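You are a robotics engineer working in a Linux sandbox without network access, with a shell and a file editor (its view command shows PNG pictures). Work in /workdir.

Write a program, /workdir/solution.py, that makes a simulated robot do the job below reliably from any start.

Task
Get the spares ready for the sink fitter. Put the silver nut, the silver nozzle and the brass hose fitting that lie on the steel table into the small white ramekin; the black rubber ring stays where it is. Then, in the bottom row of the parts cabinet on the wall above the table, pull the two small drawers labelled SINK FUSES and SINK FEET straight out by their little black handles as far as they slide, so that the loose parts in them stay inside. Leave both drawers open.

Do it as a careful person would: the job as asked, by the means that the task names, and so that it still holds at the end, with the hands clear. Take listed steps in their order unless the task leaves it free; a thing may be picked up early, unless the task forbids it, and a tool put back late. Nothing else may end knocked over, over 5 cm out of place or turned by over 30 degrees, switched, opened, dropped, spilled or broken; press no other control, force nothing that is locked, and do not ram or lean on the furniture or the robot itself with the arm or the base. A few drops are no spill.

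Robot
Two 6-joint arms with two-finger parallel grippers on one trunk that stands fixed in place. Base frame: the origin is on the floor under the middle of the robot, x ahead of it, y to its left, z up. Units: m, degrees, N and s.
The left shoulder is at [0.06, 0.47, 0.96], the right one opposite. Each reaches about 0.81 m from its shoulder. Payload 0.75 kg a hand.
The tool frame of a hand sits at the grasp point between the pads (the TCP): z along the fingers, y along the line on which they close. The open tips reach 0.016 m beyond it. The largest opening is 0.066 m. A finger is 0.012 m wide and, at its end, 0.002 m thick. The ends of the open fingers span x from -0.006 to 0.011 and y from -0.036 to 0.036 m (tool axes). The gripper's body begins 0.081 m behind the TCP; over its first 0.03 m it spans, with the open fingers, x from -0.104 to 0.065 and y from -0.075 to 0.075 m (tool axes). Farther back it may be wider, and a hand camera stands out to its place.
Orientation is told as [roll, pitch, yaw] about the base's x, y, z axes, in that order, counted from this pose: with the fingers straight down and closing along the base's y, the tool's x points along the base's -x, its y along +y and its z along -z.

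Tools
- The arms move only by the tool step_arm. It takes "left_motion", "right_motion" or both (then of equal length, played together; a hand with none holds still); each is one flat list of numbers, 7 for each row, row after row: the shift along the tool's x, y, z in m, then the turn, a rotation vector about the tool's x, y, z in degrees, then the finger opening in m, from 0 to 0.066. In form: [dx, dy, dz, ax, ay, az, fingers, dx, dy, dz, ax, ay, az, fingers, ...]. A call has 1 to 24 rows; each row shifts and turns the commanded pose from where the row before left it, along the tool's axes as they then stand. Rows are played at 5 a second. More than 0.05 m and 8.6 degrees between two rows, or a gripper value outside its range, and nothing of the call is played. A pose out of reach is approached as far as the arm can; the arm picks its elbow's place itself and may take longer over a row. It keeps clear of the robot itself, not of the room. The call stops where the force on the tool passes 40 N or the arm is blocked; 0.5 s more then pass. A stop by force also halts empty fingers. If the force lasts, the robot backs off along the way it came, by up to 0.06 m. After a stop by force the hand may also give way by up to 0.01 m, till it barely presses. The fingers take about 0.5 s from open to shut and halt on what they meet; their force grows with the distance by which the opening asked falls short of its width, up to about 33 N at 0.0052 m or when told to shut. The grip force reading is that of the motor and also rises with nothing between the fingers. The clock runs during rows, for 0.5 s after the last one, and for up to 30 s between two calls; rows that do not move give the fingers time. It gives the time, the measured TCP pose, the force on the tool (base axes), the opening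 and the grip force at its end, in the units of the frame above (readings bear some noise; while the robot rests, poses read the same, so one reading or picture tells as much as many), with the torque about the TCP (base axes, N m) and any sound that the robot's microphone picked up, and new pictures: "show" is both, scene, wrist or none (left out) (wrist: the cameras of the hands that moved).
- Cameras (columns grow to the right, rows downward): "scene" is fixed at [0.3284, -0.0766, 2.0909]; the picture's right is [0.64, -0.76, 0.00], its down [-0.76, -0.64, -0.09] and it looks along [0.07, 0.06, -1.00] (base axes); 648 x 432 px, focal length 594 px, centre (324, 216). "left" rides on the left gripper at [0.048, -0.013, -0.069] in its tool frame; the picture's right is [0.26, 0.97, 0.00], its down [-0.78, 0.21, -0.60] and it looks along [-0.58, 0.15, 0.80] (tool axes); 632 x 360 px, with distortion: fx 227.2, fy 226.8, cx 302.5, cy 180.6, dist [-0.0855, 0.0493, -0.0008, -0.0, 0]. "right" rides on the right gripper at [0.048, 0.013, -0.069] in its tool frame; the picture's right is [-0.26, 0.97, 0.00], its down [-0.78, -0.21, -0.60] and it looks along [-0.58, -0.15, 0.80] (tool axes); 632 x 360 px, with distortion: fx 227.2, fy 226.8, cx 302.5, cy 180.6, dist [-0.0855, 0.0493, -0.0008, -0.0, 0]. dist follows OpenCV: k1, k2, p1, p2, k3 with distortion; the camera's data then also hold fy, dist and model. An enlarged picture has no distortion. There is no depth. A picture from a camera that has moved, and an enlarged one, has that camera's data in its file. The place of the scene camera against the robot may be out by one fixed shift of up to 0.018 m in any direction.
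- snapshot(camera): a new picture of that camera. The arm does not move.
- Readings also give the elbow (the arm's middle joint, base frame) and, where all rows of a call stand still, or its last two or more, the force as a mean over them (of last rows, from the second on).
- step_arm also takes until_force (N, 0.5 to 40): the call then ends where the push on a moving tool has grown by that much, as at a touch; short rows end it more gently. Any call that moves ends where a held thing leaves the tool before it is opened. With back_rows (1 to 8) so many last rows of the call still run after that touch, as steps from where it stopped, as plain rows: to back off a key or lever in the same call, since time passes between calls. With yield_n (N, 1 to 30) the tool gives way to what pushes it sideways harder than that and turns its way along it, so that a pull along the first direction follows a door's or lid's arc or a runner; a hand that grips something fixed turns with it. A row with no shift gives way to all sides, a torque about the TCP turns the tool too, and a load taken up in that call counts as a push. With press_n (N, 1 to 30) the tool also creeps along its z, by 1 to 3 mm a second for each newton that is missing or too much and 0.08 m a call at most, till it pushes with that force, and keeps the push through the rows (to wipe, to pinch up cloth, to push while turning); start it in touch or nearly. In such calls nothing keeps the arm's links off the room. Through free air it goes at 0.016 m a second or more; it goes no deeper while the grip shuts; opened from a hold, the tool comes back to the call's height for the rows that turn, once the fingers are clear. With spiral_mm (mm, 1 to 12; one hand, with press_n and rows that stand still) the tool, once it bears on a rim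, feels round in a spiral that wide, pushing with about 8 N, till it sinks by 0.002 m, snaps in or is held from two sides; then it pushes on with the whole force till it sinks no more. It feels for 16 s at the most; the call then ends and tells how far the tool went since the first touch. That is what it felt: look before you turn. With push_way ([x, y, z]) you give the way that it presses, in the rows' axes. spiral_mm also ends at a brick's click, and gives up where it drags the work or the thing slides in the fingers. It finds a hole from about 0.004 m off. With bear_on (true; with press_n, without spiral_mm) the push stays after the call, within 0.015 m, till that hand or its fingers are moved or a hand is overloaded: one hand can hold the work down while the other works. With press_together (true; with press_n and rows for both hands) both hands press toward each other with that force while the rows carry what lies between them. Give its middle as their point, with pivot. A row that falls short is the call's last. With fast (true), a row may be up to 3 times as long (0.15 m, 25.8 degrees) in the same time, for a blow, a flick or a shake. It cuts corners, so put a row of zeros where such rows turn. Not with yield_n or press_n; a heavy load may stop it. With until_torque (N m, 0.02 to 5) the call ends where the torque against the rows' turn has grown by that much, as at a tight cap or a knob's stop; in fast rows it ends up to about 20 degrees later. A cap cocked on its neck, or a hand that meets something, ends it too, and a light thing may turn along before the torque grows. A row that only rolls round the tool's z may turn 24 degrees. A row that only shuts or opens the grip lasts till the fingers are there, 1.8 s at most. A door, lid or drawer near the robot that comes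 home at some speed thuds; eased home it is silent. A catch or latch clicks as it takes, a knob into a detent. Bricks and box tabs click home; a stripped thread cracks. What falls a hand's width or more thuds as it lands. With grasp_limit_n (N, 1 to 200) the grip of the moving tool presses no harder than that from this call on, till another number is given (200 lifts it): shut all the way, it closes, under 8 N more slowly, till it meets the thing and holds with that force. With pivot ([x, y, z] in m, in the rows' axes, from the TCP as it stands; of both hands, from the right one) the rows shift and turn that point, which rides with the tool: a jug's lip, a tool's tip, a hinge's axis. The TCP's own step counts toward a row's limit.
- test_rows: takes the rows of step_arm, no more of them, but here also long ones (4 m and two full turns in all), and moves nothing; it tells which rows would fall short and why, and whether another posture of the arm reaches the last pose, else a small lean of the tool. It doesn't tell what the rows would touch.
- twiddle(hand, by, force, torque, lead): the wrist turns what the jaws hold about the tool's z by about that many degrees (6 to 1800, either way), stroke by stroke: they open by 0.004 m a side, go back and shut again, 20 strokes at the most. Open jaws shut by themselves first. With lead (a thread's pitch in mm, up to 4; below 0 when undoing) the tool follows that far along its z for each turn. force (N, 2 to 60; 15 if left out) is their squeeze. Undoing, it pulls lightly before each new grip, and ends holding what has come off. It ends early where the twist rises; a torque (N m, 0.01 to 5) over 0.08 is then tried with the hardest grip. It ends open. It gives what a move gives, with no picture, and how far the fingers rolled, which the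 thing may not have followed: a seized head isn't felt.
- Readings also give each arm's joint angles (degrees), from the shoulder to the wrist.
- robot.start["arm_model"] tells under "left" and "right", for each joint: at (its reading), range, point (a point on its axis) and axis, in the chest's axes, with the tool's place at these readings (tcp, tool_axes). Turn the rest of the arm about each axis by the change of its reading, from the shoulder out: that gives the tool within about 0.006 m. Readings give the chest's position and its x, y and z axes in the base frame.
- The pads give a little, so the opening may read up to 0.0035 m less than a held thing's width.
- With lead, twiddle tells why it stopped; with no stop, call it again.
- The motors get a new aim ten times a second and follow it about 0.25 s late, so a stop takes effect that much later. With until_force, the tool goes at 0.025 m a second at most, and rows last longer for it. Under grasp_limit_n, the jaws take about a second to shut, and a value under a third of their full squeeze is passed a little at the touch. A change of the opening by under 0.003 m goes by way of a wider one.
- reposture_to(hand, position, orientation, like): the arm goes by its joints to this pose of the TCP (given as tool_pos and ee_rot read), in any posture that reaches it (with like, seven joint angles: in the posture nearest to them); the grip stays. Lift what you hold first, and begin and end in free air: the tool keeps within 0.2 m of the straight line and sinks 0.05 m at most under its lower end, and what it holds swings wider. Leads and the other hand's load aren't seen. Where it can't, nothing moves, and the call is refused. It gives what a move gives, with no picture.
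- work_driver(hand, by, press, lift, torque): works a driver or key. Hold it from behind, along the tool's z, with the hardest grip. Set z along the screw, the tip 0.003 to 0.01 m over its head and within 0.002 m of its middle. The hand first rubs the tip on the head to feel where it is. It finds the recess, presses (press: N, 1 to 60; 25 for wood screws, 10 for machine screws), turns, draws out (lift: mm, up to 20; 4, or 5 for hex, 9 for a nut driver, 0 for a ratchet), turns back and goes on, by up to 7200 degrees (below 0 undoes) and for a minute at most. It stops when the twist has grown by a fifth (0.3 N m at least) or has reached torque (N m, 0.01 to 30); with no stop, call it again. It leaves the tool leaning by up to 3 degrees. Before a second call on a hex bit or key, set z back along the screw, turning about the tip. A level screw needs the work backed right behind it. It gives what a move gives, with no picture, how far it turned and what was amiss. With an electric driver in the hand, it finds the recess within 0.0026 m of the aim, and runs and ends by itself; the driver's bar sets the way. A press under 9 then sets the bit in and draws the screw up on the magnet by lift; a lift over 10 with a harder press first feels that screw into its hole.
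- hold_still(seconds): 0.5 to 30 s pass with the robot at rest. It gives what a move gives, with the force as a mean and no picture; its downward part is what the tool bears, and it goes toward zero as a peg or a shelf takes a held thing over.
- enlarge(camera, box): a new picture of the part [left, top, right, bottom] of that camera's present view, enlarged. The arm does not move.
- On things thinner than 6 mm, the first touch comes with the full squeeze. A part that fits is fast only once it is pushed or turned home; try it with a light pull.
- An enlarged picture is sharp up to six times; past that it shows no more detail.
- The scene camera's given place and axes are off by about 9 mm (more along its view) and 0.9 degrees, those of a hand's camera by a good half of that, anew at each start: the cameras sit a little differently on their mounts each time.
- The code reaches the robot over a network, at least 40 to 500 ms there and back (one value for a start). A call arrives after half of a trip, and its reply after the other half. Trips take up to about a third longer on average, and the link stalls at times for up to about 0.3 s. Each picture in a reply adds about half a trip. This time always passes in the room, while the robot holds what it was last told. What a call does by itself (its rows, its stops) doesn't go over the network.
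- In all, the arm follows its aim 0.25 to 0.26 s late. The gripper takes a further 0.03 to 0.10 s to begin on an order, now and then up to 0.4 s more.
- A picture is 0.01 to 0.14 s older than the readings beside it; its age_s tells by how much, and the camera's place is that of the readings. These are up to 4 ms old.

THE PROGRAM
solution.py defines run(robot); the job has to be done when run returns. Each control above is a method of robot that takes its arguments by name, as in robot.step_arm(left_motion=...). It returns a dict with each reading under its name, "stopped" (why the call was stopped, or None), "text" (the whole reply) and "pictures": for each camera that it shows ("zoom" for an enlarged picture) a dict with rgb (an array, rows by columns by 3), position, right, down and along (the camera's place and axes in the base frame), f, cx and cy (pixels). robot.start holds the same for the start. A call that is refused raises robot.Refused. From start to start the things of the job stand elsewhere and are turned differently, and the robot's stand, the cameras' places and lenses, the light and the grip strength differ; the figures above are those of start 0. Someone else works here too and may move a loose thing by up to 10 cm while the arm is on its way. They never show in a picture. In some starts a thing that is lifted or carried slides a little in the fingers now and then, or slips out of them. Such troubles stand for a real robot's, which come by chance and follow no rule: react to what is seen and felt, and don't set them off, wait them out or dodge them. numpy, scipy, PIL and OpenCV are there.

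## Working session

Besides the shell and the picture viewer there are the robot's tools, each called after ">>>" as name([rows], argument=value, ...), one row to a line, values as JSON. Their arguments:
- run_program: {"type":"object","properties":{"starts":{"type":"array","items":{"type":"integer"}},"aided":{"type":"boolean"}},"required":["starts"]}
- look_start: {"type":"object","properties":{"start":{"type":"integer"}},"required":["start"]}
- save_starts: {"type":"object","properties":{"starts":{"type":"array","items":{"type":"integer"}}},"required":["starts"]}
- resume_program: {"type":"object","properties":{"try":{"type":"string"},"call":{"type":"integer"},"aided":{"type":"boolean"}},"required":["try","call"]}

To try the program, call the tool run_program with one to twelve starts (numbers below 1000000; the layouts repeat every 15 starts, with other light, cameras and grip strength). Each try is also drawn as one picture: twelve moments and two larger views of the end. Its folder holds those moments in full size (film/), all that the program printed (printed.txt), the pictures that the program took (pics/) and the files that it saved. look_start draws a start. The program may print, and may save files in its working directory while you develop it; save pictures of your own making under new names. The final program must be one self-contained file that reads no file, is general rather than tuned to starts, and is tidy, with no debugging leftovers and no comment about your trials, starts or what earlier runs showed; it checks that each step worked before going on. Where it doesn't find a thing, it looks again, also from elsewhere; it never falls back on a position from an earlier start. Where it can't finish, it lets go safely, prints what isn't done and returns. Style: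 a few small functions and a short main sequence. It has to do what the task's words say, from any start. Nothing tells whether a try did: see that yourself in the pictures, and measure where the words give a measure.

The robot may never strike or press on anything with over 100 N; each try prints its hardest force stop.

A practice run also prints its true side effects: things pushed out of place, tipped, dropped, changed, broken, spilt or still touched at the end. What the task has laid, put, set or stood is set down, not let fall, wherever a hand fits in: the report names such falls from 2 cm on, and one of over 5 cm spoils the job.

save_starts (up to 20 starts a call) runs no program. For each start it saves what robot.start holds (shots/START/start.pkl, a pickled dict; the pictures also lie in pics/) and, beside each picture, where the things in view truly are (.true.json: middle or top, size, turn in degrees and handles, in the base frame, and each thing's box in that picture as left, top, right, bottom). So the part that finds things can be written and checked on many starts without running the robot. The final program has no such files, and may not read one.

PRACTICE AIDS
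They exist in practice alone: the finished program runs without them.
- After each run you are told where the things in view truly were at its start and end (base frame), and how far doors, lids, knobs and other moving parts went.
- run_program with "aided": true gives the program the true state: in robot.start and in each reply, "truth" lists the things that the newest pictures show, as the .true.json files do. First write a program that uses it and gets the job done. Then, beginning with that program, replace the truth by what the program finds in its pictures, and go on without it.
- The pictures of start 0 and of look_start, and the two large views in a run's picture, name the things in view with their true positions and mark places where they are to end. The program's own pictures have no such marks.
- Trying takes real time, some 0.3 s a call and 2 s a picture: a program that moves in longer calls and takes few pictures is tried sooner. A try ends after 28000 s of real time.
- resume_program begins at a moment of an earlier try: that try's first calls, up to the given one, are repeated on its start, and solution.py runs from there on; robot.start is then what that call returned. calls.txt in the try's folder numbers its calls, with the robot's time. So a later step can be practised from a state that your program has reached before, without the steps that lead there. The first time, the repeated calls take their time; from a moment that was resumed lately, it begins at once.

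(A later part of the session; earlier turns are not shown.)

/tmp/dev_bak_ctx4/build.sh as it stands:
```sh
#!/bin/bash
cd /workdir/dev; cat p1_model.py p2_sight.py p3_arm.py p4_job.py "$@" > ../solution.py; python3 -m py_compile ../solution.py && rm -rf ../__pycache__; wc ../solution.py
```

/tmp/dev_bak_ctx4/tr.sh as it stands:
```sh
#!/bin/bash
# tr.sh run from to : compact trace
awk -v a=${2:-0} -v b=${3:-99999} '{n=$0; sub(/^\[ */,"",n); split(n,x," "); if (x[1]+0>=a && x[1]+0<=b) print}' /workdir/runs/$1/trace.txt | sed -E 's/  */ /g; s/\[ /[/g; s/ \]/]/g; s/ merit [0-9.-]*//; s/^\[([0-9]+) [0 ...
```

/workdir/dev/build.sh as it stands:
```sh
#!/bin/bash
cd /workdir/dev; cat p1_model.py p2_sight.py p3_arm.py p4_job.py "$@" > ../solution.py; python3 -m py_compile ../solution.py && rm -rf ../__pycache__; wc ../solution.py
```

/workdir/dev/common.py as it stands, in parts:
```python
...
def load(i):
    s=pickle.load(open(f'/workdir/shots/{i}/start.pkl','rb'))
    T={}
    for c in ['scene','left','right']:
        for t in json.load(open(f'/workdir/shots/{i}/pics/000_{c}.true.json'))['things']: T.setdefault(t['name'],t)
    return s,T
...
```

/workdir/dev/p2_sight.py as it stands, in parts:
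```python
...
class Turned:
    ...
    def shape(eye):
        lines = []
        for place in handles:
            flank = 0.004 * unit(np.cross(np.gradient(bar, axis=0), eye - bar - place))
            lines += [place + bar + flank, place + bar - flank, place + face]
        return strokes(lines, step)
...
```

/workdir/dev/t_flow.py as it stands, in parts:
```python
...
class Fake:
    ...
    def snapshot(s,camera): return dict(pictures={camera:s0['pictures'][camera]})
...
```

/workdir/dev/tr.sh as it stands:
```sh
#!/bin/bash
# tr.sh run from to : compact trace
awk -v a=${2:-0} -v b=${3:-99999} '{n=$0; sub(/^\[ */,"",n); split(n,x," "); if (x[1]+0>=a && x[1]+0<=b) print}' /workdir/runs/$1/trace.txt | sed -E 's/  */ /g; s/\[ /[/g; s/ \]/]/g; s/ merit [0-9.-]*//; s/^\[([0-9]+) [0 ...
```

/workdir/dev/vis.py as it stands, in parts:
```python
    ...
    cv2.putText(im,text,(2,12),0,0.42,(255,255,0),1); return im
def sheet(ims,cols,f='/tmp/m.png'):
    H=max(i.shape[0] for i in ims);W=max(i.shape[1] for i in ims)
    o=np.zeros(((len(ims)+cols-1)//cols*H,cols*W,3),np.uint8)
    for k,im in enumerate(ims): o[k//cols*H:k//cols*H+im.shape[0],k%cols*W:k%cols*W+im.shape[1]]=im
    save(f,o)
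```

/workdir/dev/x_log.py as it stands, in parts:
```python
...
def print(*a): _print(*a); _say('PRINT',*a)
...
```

```bash
cd /workdir/dev; for s in 222 223 230 224 220; do echo "=========== $s"; ./tr.sh 014_start$s | grep -E "survey|PRINT|LETGO|==|release plan|lower|STOP|SOUND|found|REJ|back_off|draw_out|drawer#|corner" | cut -c1-170 | head -60; done
```

```text
=========== 222
1 back_off right [-27.5 28.8 -28.4]
12 survey#0 cpu 6s rame 0.49 e[15 0]; ring 0.50; nut 0.62 e[15 -3]; hose 0.52 e[16 -1]; nozz 0.54 e[12 -2]
12 == pick_up right ['nut']
16 found True shift [15.9 -0.5 5.4] twist 3.3
24 == put_in_ramekin right []
26 found True shift [14.4 3.4 7.3] twist 3.5
27 release plan fall 2 slot [9.1 18.1] held [15.5 0.1 23.5] at [506.6 60.6 918.6] pitch 45 q [49 57 46 10 36 -17]
30 release plan fall 2 slot [9 17.8] held [16 -0.1 23.4] at [506.6 60.8 918.6] pitch 45 q [48 58 44 10 37 -17]
35 lower miss [-0.2 2 0.7] lead [0.7 0.8 15.1] F [-5.0, -4.8, -2.1] w 0.0142 bend 45
35 LETGO nut believed [7.9 18.2] gap 3 tilt 15 true [7 15] gap 0 tilt 14
47 survey#11 cpu 6s rame 0.48 e[14 -1]; ring 0.50; nut 0.49 IN e[13 -1]; hose 0.52 e[16 -1]; nozz 0.54 e[13 -2]
47 == pick_up left ['nozzle']
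51 sight#13 nozzle n=3 score 0.35 REJECTED shift [-13.3 6 -9.7] tilt 3.5
52 sight#14 nozzle n=27 score 0.28 REJECTED shift [17.3 -50.8 26.4] tilt 164.2
52 found False shift [0 0 0] twist 0.0
52 PRINT the nozzle is no longer where it was
62 survey#15 cpu 6s rame 0.47 e[15 1]; ring 0.50; nut 0.49 IN e[13 -1]; hose 0.53 e[16 -1]; nozz 0.55 e[12 -2]
62 == pick_up left ['nozzle']
65 sight#16 nozzle n=3 score 0.36 REJECTED shift [-12.4 5.7 -9.4] tilt 3.1
66 sight#17 nozzle n=27 score 0.31 REJECTED shift [13.8 -46.3 27.7] tilt 165.0
66 found False shift [0 0 0] twist 0.0
66 PRINT the nozzle is no longer where it was
76 survey#18 cpu 7s rame 0.48 e[14 -1]; ring 0.49; nut 0.49 IN e[13 -1]; hose 0.52 e[15 -0]; nozz 0.55 e[14 -2]
76 == pick_up left ['nozzle']
79 sight#19 nozzle n=3 score 0.34 REJECTED shift [-13.6 5.3 -9.7] tilt 2.6
80 sight#20 nozzle n=27 score 0.29 REJECTED shift [20.8 -51.4 24.8] tilt 164.0
80 found False shift [0 0 0] twist 0.0
80 PRINT the nozzle is no longer where it was
90 survey#21 cpu 7s rame 0.48 e[14 -1]; ring 0.50; nut 0.50 IN e[13 -1]; hose 0.52 e[14 0]; nozz 0.54 e[13 -2]
90 == pick_up left ['nozzle']
93 sight#22 nozzle n=3 score 0.35 REJECTED shift [-13 5.6 -9.8] tilt 2.7
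94 sight#23 nozzle n=27 score 0.29 REJECTED shift [25.6 -50 24.5] tilt 164.9
94 found False shift [0 0 0] twist 0.0
94 PRINT the nozzle is no longer where it was
104 survey#24 cpu 6s rame 0.47 e[11 -0]; ring 0.49; nut 0.49 IN e[13 -1]; hose 0.53 e[16 -1]; nozz 0.54 e[13 -2]
104 == pick_up left ['nozzle']
107 sight#25 nozzle n=3 score 0.34 REJECTED shift [-13.5 5.6 -9.7] tilt 2.9
108 sight#26 nozzle n=27 score 0.28 REJECTED shift [23.5 -51.7 24.6] tilt 163.0
108 found False shift [0 0 0] twist 0.0
108 PRINT the nozzle is no longer where it was
118 survey#27 cpu 7s rame 0.48 e[13 0]; ring 0.49; nut 0.49 IN e[13 -1]; hose 0.53 e[16 -0]; nozz 0.54 e[13 -2]
118 == pick_up right ['hose fitting']
122 sight#29 hose fitting n=27 score 0.24 REJECTED shift [-2.9 4.4 15] tilt 175.8
122 found True shift [2.7 -4 9.7] twist 4.4
133 == put_in_ramekin right []
135 found True shift [11.9 3.5 7.2] twist 3.7
136 release plan fall 1 slot [-1 -25] held [33.5 -0.3 28.2] at [504.7 31.2 933.3] pitch 50 q [49 53 48 -1 42 -1]
139 release plan fall 1 slot [-0.9 -24.9] held [33.4 -0.3 28.3] at [504.7 31.2 933.2] pitch 50 q [49 54 46 -1 43 -1]
144 lower miss [-0.1 -1 -1.7] lead [-0.9 0.4 15.1] F [17.4, 19.5, 4.4] w 0.0113 bend 49
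144 LETGO hose fitting believed [4.1 -20.9] gap -1 tilt 21 true [1 -17] gap 0 tilt 10
156 survey#38 cpu 9s rame 0.49 e[12 1]; ring 0.50; nut 0.54 IN t14 e[12 -1]; hose 0.50 IN e[14 -2]; nozz 0.55 e[12 -2]
156 == find_drawers right []
163 corner last phantom 0.16 shift [-6.3 -7.8 4] twist 4.9
169 == pull_drawer right [1]
185 draw_out True felt 0.1306 lead [-8.8 2.7 3.6] F [16.1, 20.3, 14.4] w 0.0076 bend 31
189 drawer#48 col 1 felt 0.13 seen 0.1337 agree True score 0.65
189 == pull_drawer right [0]
203 draw_out True felt 0.1302 lead [-4.1 -0.5 7.3] F [5.1, 0.8, 4.6] w 0.0075 bend 71
207 drawer#53 col 0 felt 0.13 seen 0.1298 agree True score 0.66
208 back_off right [-36.7 34.7 -0.3]
=========== 223
1 back_off right [-35 35.6 -2.7]
11 survey#0 cpu 6s rame 0.50 e[6 -1]; ring 0.40; nut 0.67 e[6 0]; hose 0.60 e[0 -1]; nozz 0.55 e[4 -0]
11 == pick_up right ['nut']
15 found True shift [3.3 -4.3 1.6] twist 2.3
28 == put_in_ramekin right []
30 found True shift [1.7 -6.5 6.6] twist 2.3
31 release plan fall 17 slot [18.9 9.8] held [16.4 -0.4 21.4] at [684.2 -45.2 931.3] pitch 25 q [35 68 35 -14 12 13]
34 release plan fall 17 slot [18.8 9.6] held [16.8 -0.6 21.5] at [684.1 -45.1 931.3] pitch 25 q [36 67 36 -17 12 16]
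40 lower miss [1.5 -0.1 2.4] lead [-0.2 0.8 12.1] F [-16.5, -13.8, -2.5] w 0.0144 bend 34
40 LETGO nut believed [17.6 7.8] gap 19 tilt 23 true [18 8] gap 15 tilt 25
51 survey#12 cpu 7s rame 0.47 e[7 -0]; ring 0.42; nut 0.54 IN t22 e[0 -1]; hose 0.60 e[-0 -1]; nozz 0.54 e[5 0]
51 == pick_up right ['nozzle']
55 sight#14 nozzle n=27 score 0.35 REJECTED shift [45.3 -14.7 27.3] tilt 176.4
55 found True shift [12.2 -8 0.8] twist 3.3
63 == put_in_ramekin right []
65 found True shift [4.5 -10.2 6.6] twist 2.3
66 release plan fall 17 slot [-15.6 -15.9] held [24.7 -0.1 21.1] at [662.6 -65 934.2] pitch 35 q [36 62 39 -7 25 6]
69 release plan fall 17 slot [-15.6 -15.8] held [24.8 0 20.9] at [662.8 -64.9 934.2] pitch 35 q [36 61 41 -9 23 7]
75 lower miss [-0.5 -2.4 -0.4] lead [0.6 -0.6 16.6] F [2.1, 2.0, -2.9] w 0.0126 bend 40
75 LETGO nozzle believed [-16.4 -18.6] gap 16 tilt 3 true [-12 -17] gap 14 tilt 3
86 survey#23 cpu 20s rame 0.48 e[6 -0]; ring 0.40; nut 0.50 IN t23 e[2 -2]; hose 0.60 e[0 -1] | MISSING ['nozzle']
86 == pick_up right ['hose fitting']
90 sight#25 hose fitting n=27 score 0.26 REJECTED shift [32.4 15.9 13.8] tilt 171.6
90 found True shift [-4.7 -15.6 4.7] twist 2.7
102 == put_in_ramekin right []
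104 found True shift [-4.6 -11 -0.9] twist 7.6
105 == put_on_table right []
108 == set_down right []
110 lower miss [2.8 4.3 40.1] lead [-0.4 -0.7 11.9] F [4.3, 4.7, -3.0] w 0.0116 bend 50
110 LETGO hose fitting believed [-99 -15.5] gap 32 tilt 5 true [-33 -16] gap 37 tilt 2
112 PRINT the right arm can't reach into the ramekin
121 survey#32 cpu 37s rame 0.43 e[2 -2]; ring 0.40; nut 0.48 IN t21 e[9 -1]; hose 0.35 IN e[20 -0] | MISSING ['nozzle']
121 == find_drawers right []
128 corner last phantom 0.14 shift [8 -12.7 -5.4] twist 3.9
134 == pull_drawer right [1]
144 STOP stopped in row 3 (right hand): the force on the tool passed its limit at 40 N (the readings are from after the stop); the commanded pose is now the measured one 
144 draw_out False felt 0.1151 lead [0 0 0] F [0.4, 7.7, 0.8] w 0.0078 bend 43
148 drawer#42 col 1 felt 0.11509138069111922 seen 0.1205 agree True score 0.46
148 == pull_drawer right [1]
163 draw_out True felt 0.0144 lead [-4.3 7.5 -6.4] F [3.5, 6.1, 5.6] w 0.0074 bend 41
167 drawer#47 col 1 felt 0.13 seen 0.1353 agree True score 0.47
167 == pull_drawer right [0]
180 draw_out True felt 0.1296 lead [-1.4 10.7 -8.1] F [-7.7, -13.6, -0.3] w 0.0076 bend 75
184 drawer#52 col 0 felt 0.13 seen 0.1435 agree True score 0.50
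187 PRINT All done.
=========== 230
1 back_off right [-27.6 28 -28.8]
12 survey#0 cpu 6s rame 0.47 e[-10 -9]; ring 0.46; nut 0.65 e[-12 -12]; hose 0.44 e[-10 -10]; nozz 0.63 e[-10 -11]
12 == pick_up left ['nut']
17 found True shift [-10.4 -11.2 -5.6] twist 3.6
36 sight#8 nut n=1 score 0.29 REJECTED shift [1.5 0.1 -1.2] tilt 6.4
36 PRINT lost sight of the nut
46 survey#9 cpu 7s rame 0.49 e[-8 -7]; ring 0.45; nut 0.65 e[-12 -12]; hose 0.44 e[-10 -10]; nozz 0.63 e[-10 -11]
46 == pick_up left ['nut']
50 found True shift [-8.8 -9.8 -1.7] twist 0.5
59 sight#14 nut n=1 score 0.24 REJECTED shift [1 -12 9.8] tilt 6.0
59 PRINT lost sight of the nut
69 survey#15 cpu 7s rame 0.49 e[-7 -11]; ring 0.45; nut 0.65 e[-12 -12]; hose 0.44 e[-10 -10]; nozz 0.63 e[-10 -12]
69 == pick_up left ['nut']
73 found True shift [-7.8 -9.9 -3.6] twist 1.2
84 == put_in_ramekin left []
86 found True shift [-12.4 -5.3 3.9] twist 0.8
87 release plan fall 14 slot [16.8 -9] held [19.6 -1.1 20.4] at [639 8.4 928.6] pitch 30 q [-37 66 35 -5 19 5]
90 release plan fall 14 slot [12.8 -12.8] held [19.8 -1 20.1] at [635.2 4.3 927.6] pitch 30 q [-37 66 35 -12 20 8]
94 lower miss [1.5 -0.3 22.6] lead [-0.3 0.1 24.5] F [8.9, -5.5, -1.2] w 0.0143 bend 9
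96 release plan fall 20 slot [-15 7.2] held [19 -0.1 21.9] at [605.3 24.9 934.8] pitch 30 q [-36 61 41 -15 23 10]
97 STOP stopped in row 4 (left hand): the force on the tool passed its limit at 40 N (the readings are from after the stop); the commanded pose is now the measured one | 
101 release plan fall 21 slot [-14.4 6.7] held [18.5 -0.1 22.5] at [603.5 26.3 935.3] pitch 25 q [-36 61 44 -17 18 13]
106 lower miss [0 0.5 1] lead [0.2 0.8 10.3] F [4.4, -2.6, -3.0] w 0.0143 bend 47
106 LETGO nut believed [-15.7 8.5] gap 22 tilt 15 true [9 4] gap 18 tilt 11
118 survey#30 cpu 7s rame 0.49 e[-8 -6]; ring 0.45; nut 0.64 IN e[-9 -10]; hose 0.44 e[-10 -11]; nozz 0.63 e[-10 -12]
118 == pick_up right ['nozzle']
122 found True shift [0 0 12.6] twist 8.3
132 survey#33 cpu 7s rame 0.48 e[-7 -7]; ring 0.44; nut 0.63 IN e[-9 -10]; hose 0.45 e[-10 -10]; nozz 0.63 e[-10 -12]
134 found True shift [7.6 -37.5 10.4] twist 9.1
145 == put_in_ramekin right []
147 found True shift [-1.4 -30.4 11.9] twist 10.2
148 release plan fall 18 slot [-15.7 -15.3] held [22 0 25.5] at [604.9 -8.6 935.8] pitch 30 q [42 63 40 2 19 -14]
151 release plan fall 16 slot [-15.6 -15.7] held [24 -0.7 26.5] at [604.5 -8.5 935.8] pitch 30 q [43 64 37 1 22 -11]
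156 lower miss [1.5 -1 4] lead [2.1 1 17.4] F [12.8, 9.6, 0.1] w 0.0124 bend 37
156 LETGO nozzle believed [-14.3 -17.1] gap 20 tilt 2 true [-12 -17] gap 19 tilt 10
168 survey#44 cpu 21s rame 0.46 e[-10 -7]; ring 0.45; nut 0.64 IN e[-8 -12]; hose 0.44 e[-10 -11]; nozz 0.40 IN t103 e[-10 -10]
168 == pick_up left ['hose fitting']
171 found True shift [-32.4 -0.4 2.3] twist 2.1
181 survey#46 cpu 21s rame 0.48 e[-10 -8]; ring 0.45; nut 0.63 IN e[-8 -11]; hose 0.45 e[-10 -10]; nozz 0.40 IN t104 e[-8 -12]
183 found True shift [-11.1 -0.2 3.5] twist 1.7
205 == put_in_ramekin left []
207 found True shift [-13.2 -4.6 4.2] twist 1.5
208 release plan fall 5 slot [-21.9 4.9] held [32.3 -0.6 27.8] at [603.3 19.6 933.6] pitch 40 q [-39 60 40 2 30 -3]
211 release plan fall 5 slot [-22 4.7] held [32.3 -0.8 27.5] at [603.5 19.4 933.6] pitch 40 q [-39 60 41 2 29 -3]
216 lower miss [1.3 -1.1 4.7] lead [-0.6 0.3 9.9] F [18.3, -14.8, 2.2] w 0.0114 bend 42
216 LETGO hose fitting believed [-17.9 2.8] gap 10 tilt 5 true [-16 3] gap 7 tilt 6
228 survey#59 cpu 38s rame 0.45 e[-11 -9]; ring 0.45; nut 0.64 IN e[-8 -10]; hose 0.37 IN t28 e[-10 -8]; nozz 0.38 IN t103 e[-8 -12]
228 == find_drawers right []
235 corner last phantom 0.08 shift [5.3 -50.2 -25.7] twist 12.6
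241 == pull_drawer right [1]
253 STOP stopped in row 15 (right hand): the force on the tool passed its limit at 40 N (the readings are from after the stop); the commanded pose is now the measured one
253 draw_out False felt 0.0455 lead [0 0 0] F [0.4, 8.1, 2.1] w 0.0073 bend 43
257 drawer#69 col 1 felt 0.04553759083531104 seen 0.0555 agree True score 0.60
257 == pull_drawer right [1]
268 STOP stopped in row 15 (right hand): the force on the tool passed its limit at 40 N (the readings are from after the stop); the commanded pose is now the measured one
268 draw_out False felt 0.0521 lead [0 0 0] F [1.5, 15.1, 4.4] w 0.007 bend 34
272 drawer#74 col 1 felt 0.0976512584498305 seen 0.1042 agree True score 0.47
272 == pull_drawer right [1]
284 STOP stopped in row 3 (right hand): the force on the tool passed its limit at 40 N (the readings are from after the stop); the commanded pose is now the measured one 
284 draw_out False felt 0.0261 lead [0 0 0] F [-7.1, -15.0, -0.1] w 0.0052 bend 29
=========== 224
1 back_off right [-34.3 34.3 -1.3]
10 survey#0 cpu 5s rame 0.49 e[4 4]; ring 0.51; nut 0.65 e[0 1]; hose 0.49 e[-1 1]; nozz 0.56 e[-2 1]
10 == pick_up right ['nut']
14 found True shift [-1.8 1.5 4.5] twist 2.1
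23 == put_in_ramekin right []
25 sight#6 ramekin n=1 score 0.34 REJECTED shift [26.5 8 -22.1] tilt 7.5
25 found False shift [-4.5 4.4 3.9] twist 2.7
32 survey#7 cpu 1s | MISSING ['ramekin']
32 == put_on_table right []
35 == set_down right []
38 lower miss [0.4 -0.1 1.9] lead [-0.2 2.2 8.2] F [1.1, 1.9, -1.2] w 0.0146 bend 98
40 PRINT the ramekin is no longer where it was
48 survey#9 cpu 6s rame 0.45 e[4 4]; ring 0.51; nut 0.70 e[0 1]; hose 0.49 e[-1 2]; nozz 0.56 e[-3 0]
48 == pick_up left ['nut']
53 sight#12 nut n=49 score 0.32 REJECTED shift [-7.9 17.2 8.6] tilt 129.1
53 found True shift [-5.1 -7 -13.1] twist 4.2
69 == put_in_ramekin left []
71 found True shift [-0.1 3.3 -3.5] twist 4.6
72 release plan fall 1 slot [14.5 -7.4] held [19.6 -1 20.3] at [584.7 11.5 916.7] pitch 50 q [-43 61 37 8 39 -17]
75 release plan fall 1 slot [14.8 -7.3] held [18.7 0.4 22.1] at [582.6 11.4 917.2] pitch 50 q [-43 59 41 9 37 -18]
80 lower miss [0.6 0.7 18.3] lead [0.5 -1.1 21.9] F [-1.1, -0.5, -3.0] w 0.0145 bend 37
82 release plan fall 1 slot [14.8 -7.3] held [18.7 0.4 22] at [582.7 11.3 917.1] pitch 50 q [-43 60 38 7 40 -17]
85 release plan fall 4 slot [15.4 -7.7] held [18.7 0.3 22] at [581.2 12.3 918.6] pitch 45 q [-43 57 45 11 32 -20]
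90 lower miss [-1.1 -0.5 -1] lead [0.3 -1.1 15.3] F [7.4, -7.8, 1.4] w 0.0145 bend 48
90 LETGO nut believed [14.9 -8.7] gap 3 tilt 4 true [14 -9] gap 1 tilt 4
100 survey#27 cpu 6s rame 0.45 e[5 4]; ring 0.51; nut 0.51 IN e[2 1]; hose 0.49 e[-1 1]; nozz 0.56 e[-2 1]
100 == pick_up right ['nozzle']
103 found True shift [-4.7 2.8 3.2] twist 2.1
111 == put_in_ramekin right []
113 found True shift [-3.4 1.7 8.5] twist 2.5
114 release plan fall 6 slot [9.3 21.6] held [22.8 -0.6 25.7] at [572.9 34.2 926] pitch 35 q [42 62 41 19 26 -25]
117 release plan fall 6 slot [9.2 21.4] held [23 -0.5 25.6] at [573 34.3 926] pitch 35 q [42 62 41 20 27 -26]
122 lower miss [0.3 0.9 -0.4] lead [0.5 1.5 17] F [7.4, 7.2, 0.1] w 0.0126 bend 41
122 LETGO nozzle believed [8.2 21.3] gap 6 tilt 10 true [9 18] gap 4 tilt 10
132 survey#37 cpu 8s rame 0.45 e[4 4]; ring 0.50; nut 0.49 IN e[2 2]; hose 0.49 e[0 2]; nozz 0.41 IN e[4 2]
132 == pick_up left ['hose fitting']
135 found True shift [-4 7.7 -4.4] twist 4.4
145 == put_in_ramekin left []
147 found True shift [10.7 2.2 -15.8] twist 6.0
148 release plan fall 2 slot [-20.3 -0.2] held [24.9 0.6 36.5] at [550.5 25.4 931.2] pitch 55 q [-46 53 45 15 48 -34]
152 release plan fall 2 slot [-20.3 3.9] held [25 0.5 36.2] at [550.6 29.5 931.2] pitch 55 q [-44 54 45 6 46 -18]
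157 lower miss [-0.1 0.2 1] lead [-0.7 -2.4 19.7] F [-0.2, 0.6, -3.3] w 0.0111 bend 46
157 LETGO hose fitting believed [-20 4.3] gap 3 tilt 0 true [-17 3] gap 1 tilt 1
167 survey#48 cpu 21s rame 0.43 e[-2 -1]; ring 0.51; nut 0.53 IN t16 e[2 2]; hose 0.50 IN e[0 2]; nozz 0.33 IN e[1 2]
167 == find_drawers right []
174 corner last phantom 0.16 shift [-10.6 -2.3 5.4] twist 3.6
180 == pull_drawer right [1]
194 draw_out True felt 0.1312 lead [-7.7 1.2 8.7] F [10.5, 17.5, 10.7] w 0.0075 bend 30
198 drawer#58 col 1 felt 0.13 seen 0.1327 agree True score 0.54
198 == pull_drawer right [0]
213 draw_out True felt 0.1317 lead [-6.5 2.8 7.2] F [4.0, 5.5, 5.6] w 0.0075 bend 71
217 drawer#63 col 0 felt 0.13 seen 0.1331 agree True score 0.56
220 PRINT All done.
=========== 220
1 back_off right [-35.2 34.6 -1]
10 survey#0 cpu 5s rame 0.46 e[-8 -4]; ring 0.67; nut 0.59 e[-4 -7]; hose 0.45 e[-7 -4]; nozz 0.57 e[-4 -5]
10 == pick_up left ['nut']
14 found True shift [-4.9 -9.3 4.7] twist 1.2
22 == put_in_ramekin left []
24 found True shift [-4.5 -6.4 39.9] twist 9.0
25 release plan fall 1 slot [-17.3 9] held [14.9 0.4 24.9] at [559.4 127.5 915.7] pitch 80 q [-36 57 44 7 63 -1]
27 sight#8 ramekin n=1 score 0.30 REJECTED shift [-11.5 -15.9 -7] tilt 6.5
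27 == put_on_table left []
30 == set_down left []
32 lower miss [4.3 -7.6 40.3] lead [0.2 -2.4 15.6] F [-0.2, -0.3, -1.4] w 0.0142 bend 62
32 LETGO nut believed [-137.8 -130.7] gap 32 tilt 2 true [-120 -118] gap -5 tilt 5
34 PRINT lost sight of the ramekin
42 survey#10 cpu 6s rame 0.43 e[-8 -4]; ring 0.67; nut 0.60 e[-3 -6]; hose 0.46 e[-6 -5]; nozz 0.58 e[-5 -5]
42 == pick_up left ['nut']
45 found True shift [-7 -8.8 6.2] twist 1.7
56 == put_in_ramekin left []
58 found True shift [-13.9 -13 11.1] twist 2.5
59 release plan fall 1 slot [16.3 -8.4] held [14.6 0.1 27.6] at [566.8 106.9 918] pitch 65 q [-34 54 46 0 55 4]
62 release plan fall 1 slot [8.9 -17.1] held [14.4 -0.4 27.2] at [557.4 100.2 919] pitch 60 q [-36 52 50 -0 50 2]
67 lower miss [0.7 -1.3 3.5] lead [1.4 -2.6 12.3] F [-14.1, 10.3, -4.1] w 0.0142 bend 49
67 LETGO nut believed [8.9 -17.4] gap 4 tilt 10 true [9 -14] gap 1 tilt 6
77 survey#20 cpu 6s rame 0.45 e[-7 -3]; ring 0.67; nut 0.54 IN t16 e[-10 -4]; hose 0.45 e[-6 -5]; nozz 0.57 e[-7 -4]
77 == pick_up left ['nozzle']
80 found True shift [-11.3 -5.9 2.8] twist 2.2
89 == put_in_ramekin left []
91 found True shift [-10.4 -12 4.8] twist 1.7
```

```bash
cd /workdir/dev; export OMP_NUM_THREADS=1; python3 - <<'E'
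import pickle,glob,cv2,numpy as np
ims=[]
for d in sorted(glob.glob('/workdir/runs/014*/log.pkl')):
    for k,e in enumerate(pickle.load(open(d,'rb'))):
        if e.get('name')=='ramekin' and e['reach']>0.02:
            im=cv2.imdecode(e['jpg'],1); s=0.5
            im=cv2.resize(im,None,fx=s,fy=s,interpolation=cv2.INTER_AREA)
            for P in e['pts']:
                for u in (P.astype(float)+.5)*s-.5:
                    if np.all(abs(u)<5000): cv2.circle(im,(int(u[0]*16),int(u[1]*16)),7,(0,0,255),-1,cv2.LINE_AA,4)
            cv2.putText(im,f"{d.split('start')[-1][:3]} {k}:{e['tag']}",(3,12),0,0.45,(0,255,255),1); ims.append(im)
cols=4;H,W=ims[0].shape[:2]
o=np.zeros(((len(ims)+cols-1)//cols*H,cols*W,3),np.uint8)
for k,im in enumerate(ims): o[k//cols*H:k//cols*H+H,k%cols*W:k%cols*W+W]=im
cv2.imwrite('/tmp/m.png',o); print(len(ims))
E
```

```text
22
```

View /tmp/m.png

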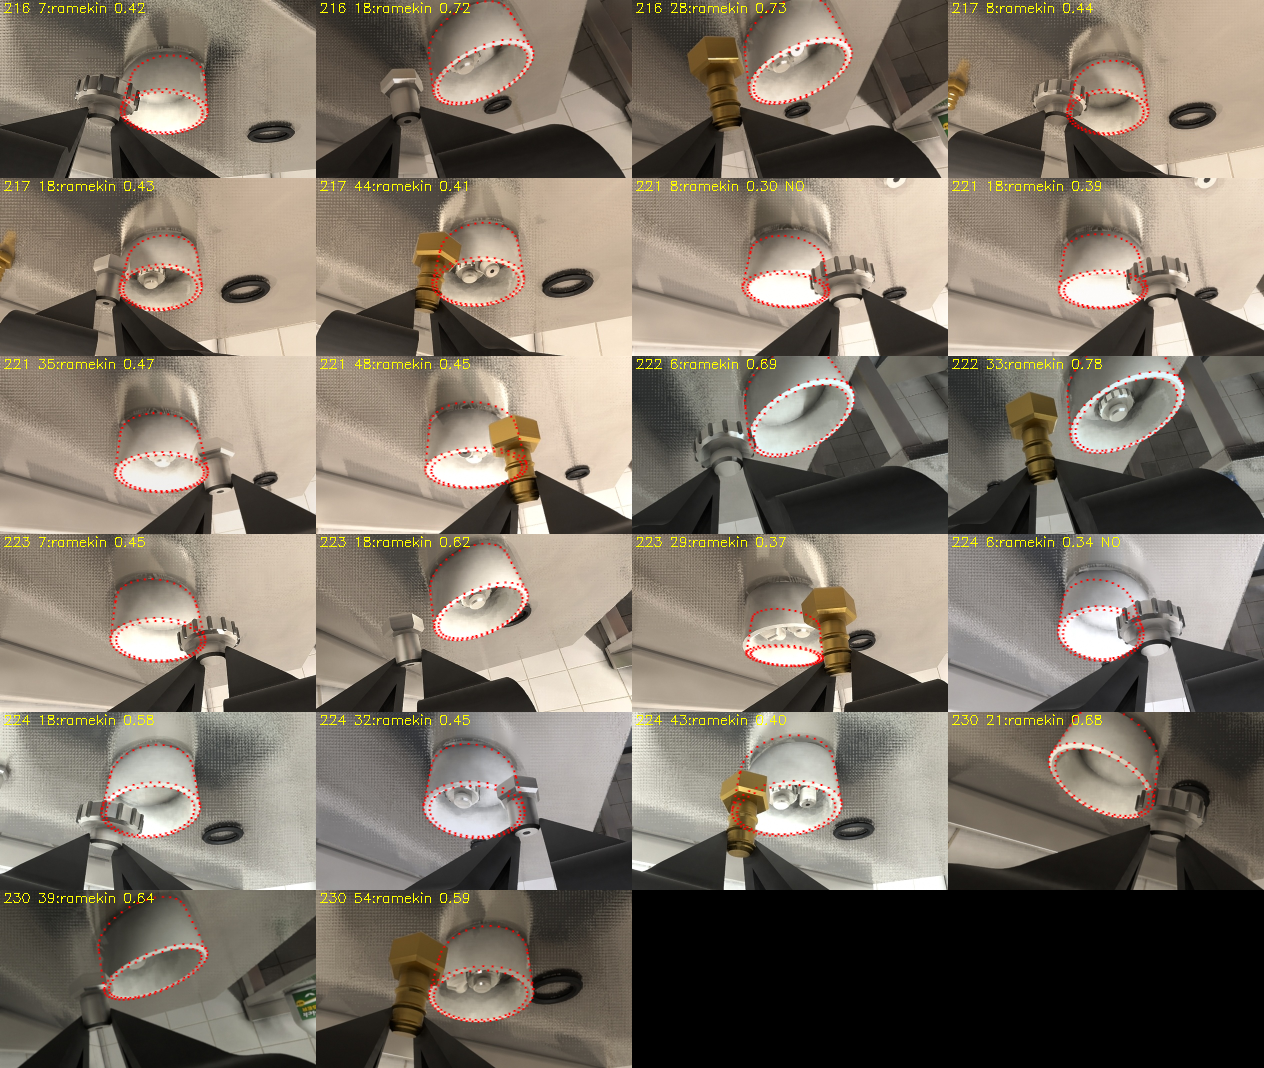

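```bash
cd /workdir/dev; export OMP_NUM_THREADS=1; python3 - <<'E'
import pickle,glob,cv2,numpy as np
ims=[]
for d,ks in (('222',[13,28]),('230',[2,3,4,5,8,14,13]),('221',[27,28]),('224',[11])):
    L=pickle.load(open(f'/workdir/runs/014_start{d}/log.pkl','rb'))
    for k in ks:
            e=L[k]
            im=cv2.imdecode(e['jpg'],1)
            P=e['pts'][0].astype(float); c=P.mean(0); h=max(np.ptp(P,axis=0).max()*0.8,50); s=160/h
            M=np.array([[s,0,160-s*c[0]],[0,s,160-s*c[1]]])
            im=cv2.warpAffine(im,M,(320,320),flags=cv2.INTER_CUBIC)
            for u in P@M[:,:2].T+M[:,2]:
                cv2.circle(im,(int(u[0]*16),int(u[1]*16)),10,(0,0,255),-1,cv2.LINE_AA,4)
            cv2.putText(im,f"{d} {k}:{e['tag']}",(3,12),0,0.45,(0,255,255),1); ims.append(im)
cols=4;H,W=ims[0].shape[:2]
o=np.zeros(((len(ims)+cols-1)//cols*H,cols*W,3),np.uint8)
for k,im in enumerate(ims): o[k//cols*H:k//cols*H+H,k%cols*W:k%cols*W+W]=im
cv2.imwrite('/tmp/m.png',o); print(len(ims))
E
```

```text
12
```

View /tmp/m.png

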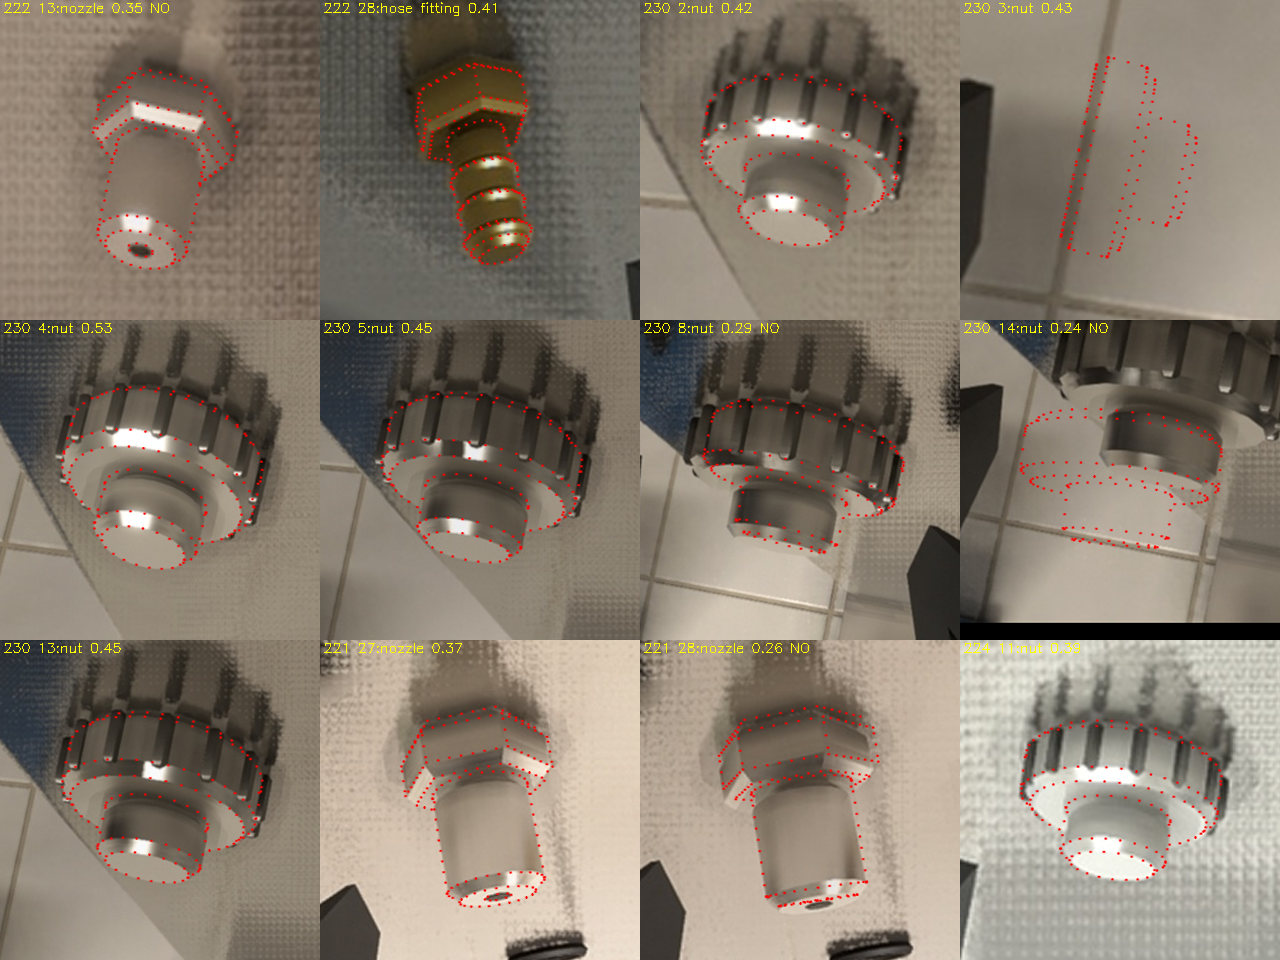

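```bash
cd /workdir/dev; mkdir -p old/v12; cp p*.py x_log.py old/v12/; cat > x_peek.py <<'E'

def run(robot):
    np.set_printoptions(suppress=True,precision=4,linewidth=200)
    s=robot.start
    print(s.get('text'))
    for k in range(3):
        for cam in ('right','scene'):
            r=robot.snapshot(camera=cam)
            for t in r.get('truth',[]):
                if t['name'] in('hose tail','ramekin'): print(cam,r.get('time'),t['name'],t['centre'],t.get('tilt'),t.get('foot_top_z'))
    print(robot.hold_still(seconds=1)['text'])
E
./build.sh x_peek.py
```

```text
 1236  7482 60996 ../solution.py
```

>>> resume_program(try="014_start221", call=222, aided=true)

```text
start 221: the program ran to its end; ended at 354 s after 7 calls; force stops 1, the hardest at 40 N; side effects: tail is still touched; tail was dropped, not set down; picture: runs/015_start221/film.png
truly, at the start (base frame, m): wash arm nut middle [0.445, -0.163, 0.888], turned 114.0 degrees; ramekin middle [0.66, -0.045, 0.901], turned -179.0 degrees; rinse nozzle middle [0.54, -0.021, 0.892], turned -13.0 degrees; hose tail middle [0.503, 0.038, 0.899], turned -9.0 degrees; sink fuses drawer middle [0.653, -0.183, 1.223], slid to -0.0 (shut 0.0, open 0.13); sink feet drawer middle [0.579, -0.257, 1.223], slid to -0.0 (shut 0.0, open 0.13); can crusher ram middle [0.384, -0.483, 1.201], slid to 0.0 (shut 0.0, open 0.112); glass feet drawer middle [0.579, -0.257, 1.308], slid to 0.0 (shut 0.0, open 0.13); measuring jug middle [0.443, 0.655, 0.945], turned 45.0 degrees; glass fuses drawer middle [0.653, -0.183, 1.308], slid to -0.0 (shut 0.0, open 0.13); pot feet drawer middle [0.579, -0.257, 1.393], slid to -0.0 (shut 0.0, open 0.13); sponge middle [0.566, 0.594, 0.896]; sink tails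 drawer middle [0.728, -0.109, 1.223], slid to 0.0 (shut 0.0, open 0.13); pot fuses drawer middle [0.653, -0.183, 1.393], slid to -0.0 (shut 0.0, open 0.13); glass tails drawer middle [0.728, -0.109, 1.308], slid to 0.0 (shut 0.0, open 0.13)
truly, at the end (base frame, m): wash arm nut middle [0.678, -0.044, 0.894], turned 102.0 degrees; ramekin middle [0.665, -0.047, 0.901], turned -174.0 degrees; rinse nozzle middle [0.653, -0.058, 0.902], turned -27.0 degrees; hose tail middle [0.093, 0.138, 0.852], turned 93.0 degrees; sink fuses drawer middle [0.653, -0.183, 1.223], slid to -0.0 (shut 0.0, open 0.13); sink feet drawer middle [0.579, -0.257, 1.223], slid to -0.0 (shut 0.0, open 0.13)
truly, parts that move: sink fuses drawer slides from 0 (shut) to 130 (open) mm: -0 at the start, -0 to -0 on the way, -0 at the end; sink feet drawer slides from 0 (shut) to 130 (open) mm: -0 at the start, -0 to -0 on the way, -0 at the end; can crusher ram slides from 0 (shut) to 112 (open) mm: 0 at the start, 0 to 0 on the way, 0 at the end; glass feet drawer slides from 0 (shut) to 130 (open) mm: 0 at the start, 0 to 0 on the way, 0 at the end; glass fuses drawer slides from 0 (shut) to 130 (open) mm: -0 at the start, -0 to -0 on the way, -0 at the end; pot feet drawer slides from 0 (shut) to 130 (open) mm: -0 at the start, -0 to -0 on the way, -0 at the end; sink tails drawer slides from 0 (shut) to 130 (open) mm: 0 at the start, 0 to 0 on the way, 0 at the end; pot fuses drawer slides from 0 (shut) to 130 (open) mm: -0 at the start, -0 to -0 on the way, -0 at the end
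time: 351.2
left_tool_pos: [0.1432, 0.2194, 1.0633]
left_ee_rot: [1.3, -16.6, -74.4]
left_force: [0.7, 1.8, -1.7]
left_torque: [-0.16, 0.1, 0.02]
left_grip_width: 0.066
left_finger_force: 0.0
left_joint angles: [72.2, -28.9, 0.0, 118.3, -0.8, 74.1, -1.9]
left_elbow: [0.03, 0.5594, 1.2525]
right_tool_pos: [0.0169, 0.1704, 1.184]
right_ee_rot: [-65.3, -59.4, 171.6]
right_force: [-3.0, -20.0, -6.3]
right_torque: [0.23, 0.09, -0.25]
right_grip_width: 0.0
right_finger_force: 23.9
right_joint angles: [89.8, 18.2, 0.0, 71.7, 46.5, 18.1, -76.2]
right_elbow: [0.0611, -0.317, 1.2267]
right joints allow a turn about the tool's z of: [250.0, -100.0]
chest position: [0.0001, -0.0001, 0.96]
chest axes: [[1.0, 0.0, 0.0], [0.0, 1.0, 0.0], [0.0, 0.0, 1.0]]
heard: thud
stops so far: 1, the hardest at 40 N
stopped in row 18 (right hand): the held thing left the tool; the commanded pose is now the measured one
right None ramekin [0.665, -0.047, 0.901] 0 [0.88, 0.922]
right None hose tail [0.093, 0.138, 0.852] 0 [0.833, 0.871]
scene None ramekin [0.665, -0.047, 0.901] 0 [0.88, 0.922]
scene None hose tail [0.093, 0.138, 0.852] 0 [0.833, 0.871]
right None ramekin [0.665, -0.047, 0.901] 0 [0.88, 0.922]
right None hose tail [0.093, 0.138, 0.852] 0 [0.833, 0.871]
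scene None ramekin [0.665, -0.047, 0.901] 0 [0.88, 0.922]
scene None hose tail [0.093, 0.138, 0.852] 0 [0.833, 0.871]
right None ramekin [0.665, -0.047, 0.901] 0 [0.88, 0.922]
right None hose tail [0.093, 0.138, 0.852] 0 [0.833, 0.871]
scene None ramekin [0.665, -0.047, 0.901] 0 [0.88, 0.922]
scene None hose tail [0.093, 0.138, 0.852] 0 [0.833, 0.871]
time: 354.3
left_tool_pos: [0.1431, 0.2193, 1.0635]
left_ee_rot: [1.4, -16.6, -74.4]
left_force: [1.8, 0.5, -0.8]
left_mean force: [1.0, 1.21, -1.48]
left_torque: [-0.14, 0.08, -0.01]
left_grip_width: 0.066
left_finger_force: 0.1
left_joint angles: [72.2, -28.9, 0.0, 118.3, -0.8, 74.1, -1.9]
left_elbow: [0.03, 0.5594, 1.2525]
right_tool_pos: [0.0175, 0.1711, 1.1835]
right_ee_rot: [-65.1, -59.4, 171.3]
right_force: [-1.1, -15.4, -3.2]
right_mean force: [-1.08, -16.17, -4.12]
right_torque: [-0.08, 0.07, 0.15]
right_grip_width: 0.0
right_finger_force: 23.7
right_joint angles: [89.8, 18.4, 0.0, 71.5, 45.9, 18.1, -75.6]
right_elbow: [0.0607, -0.3191, 1.2276]
chest position: [0.0001, -0.0001, 0.96]
chest axes: [[1.0, 0.0, 0.0], [0.0, 1.0, 0.0], [0.0, 0.0, 1.0]]
stops so far: 1, the hardest at 40 N
```

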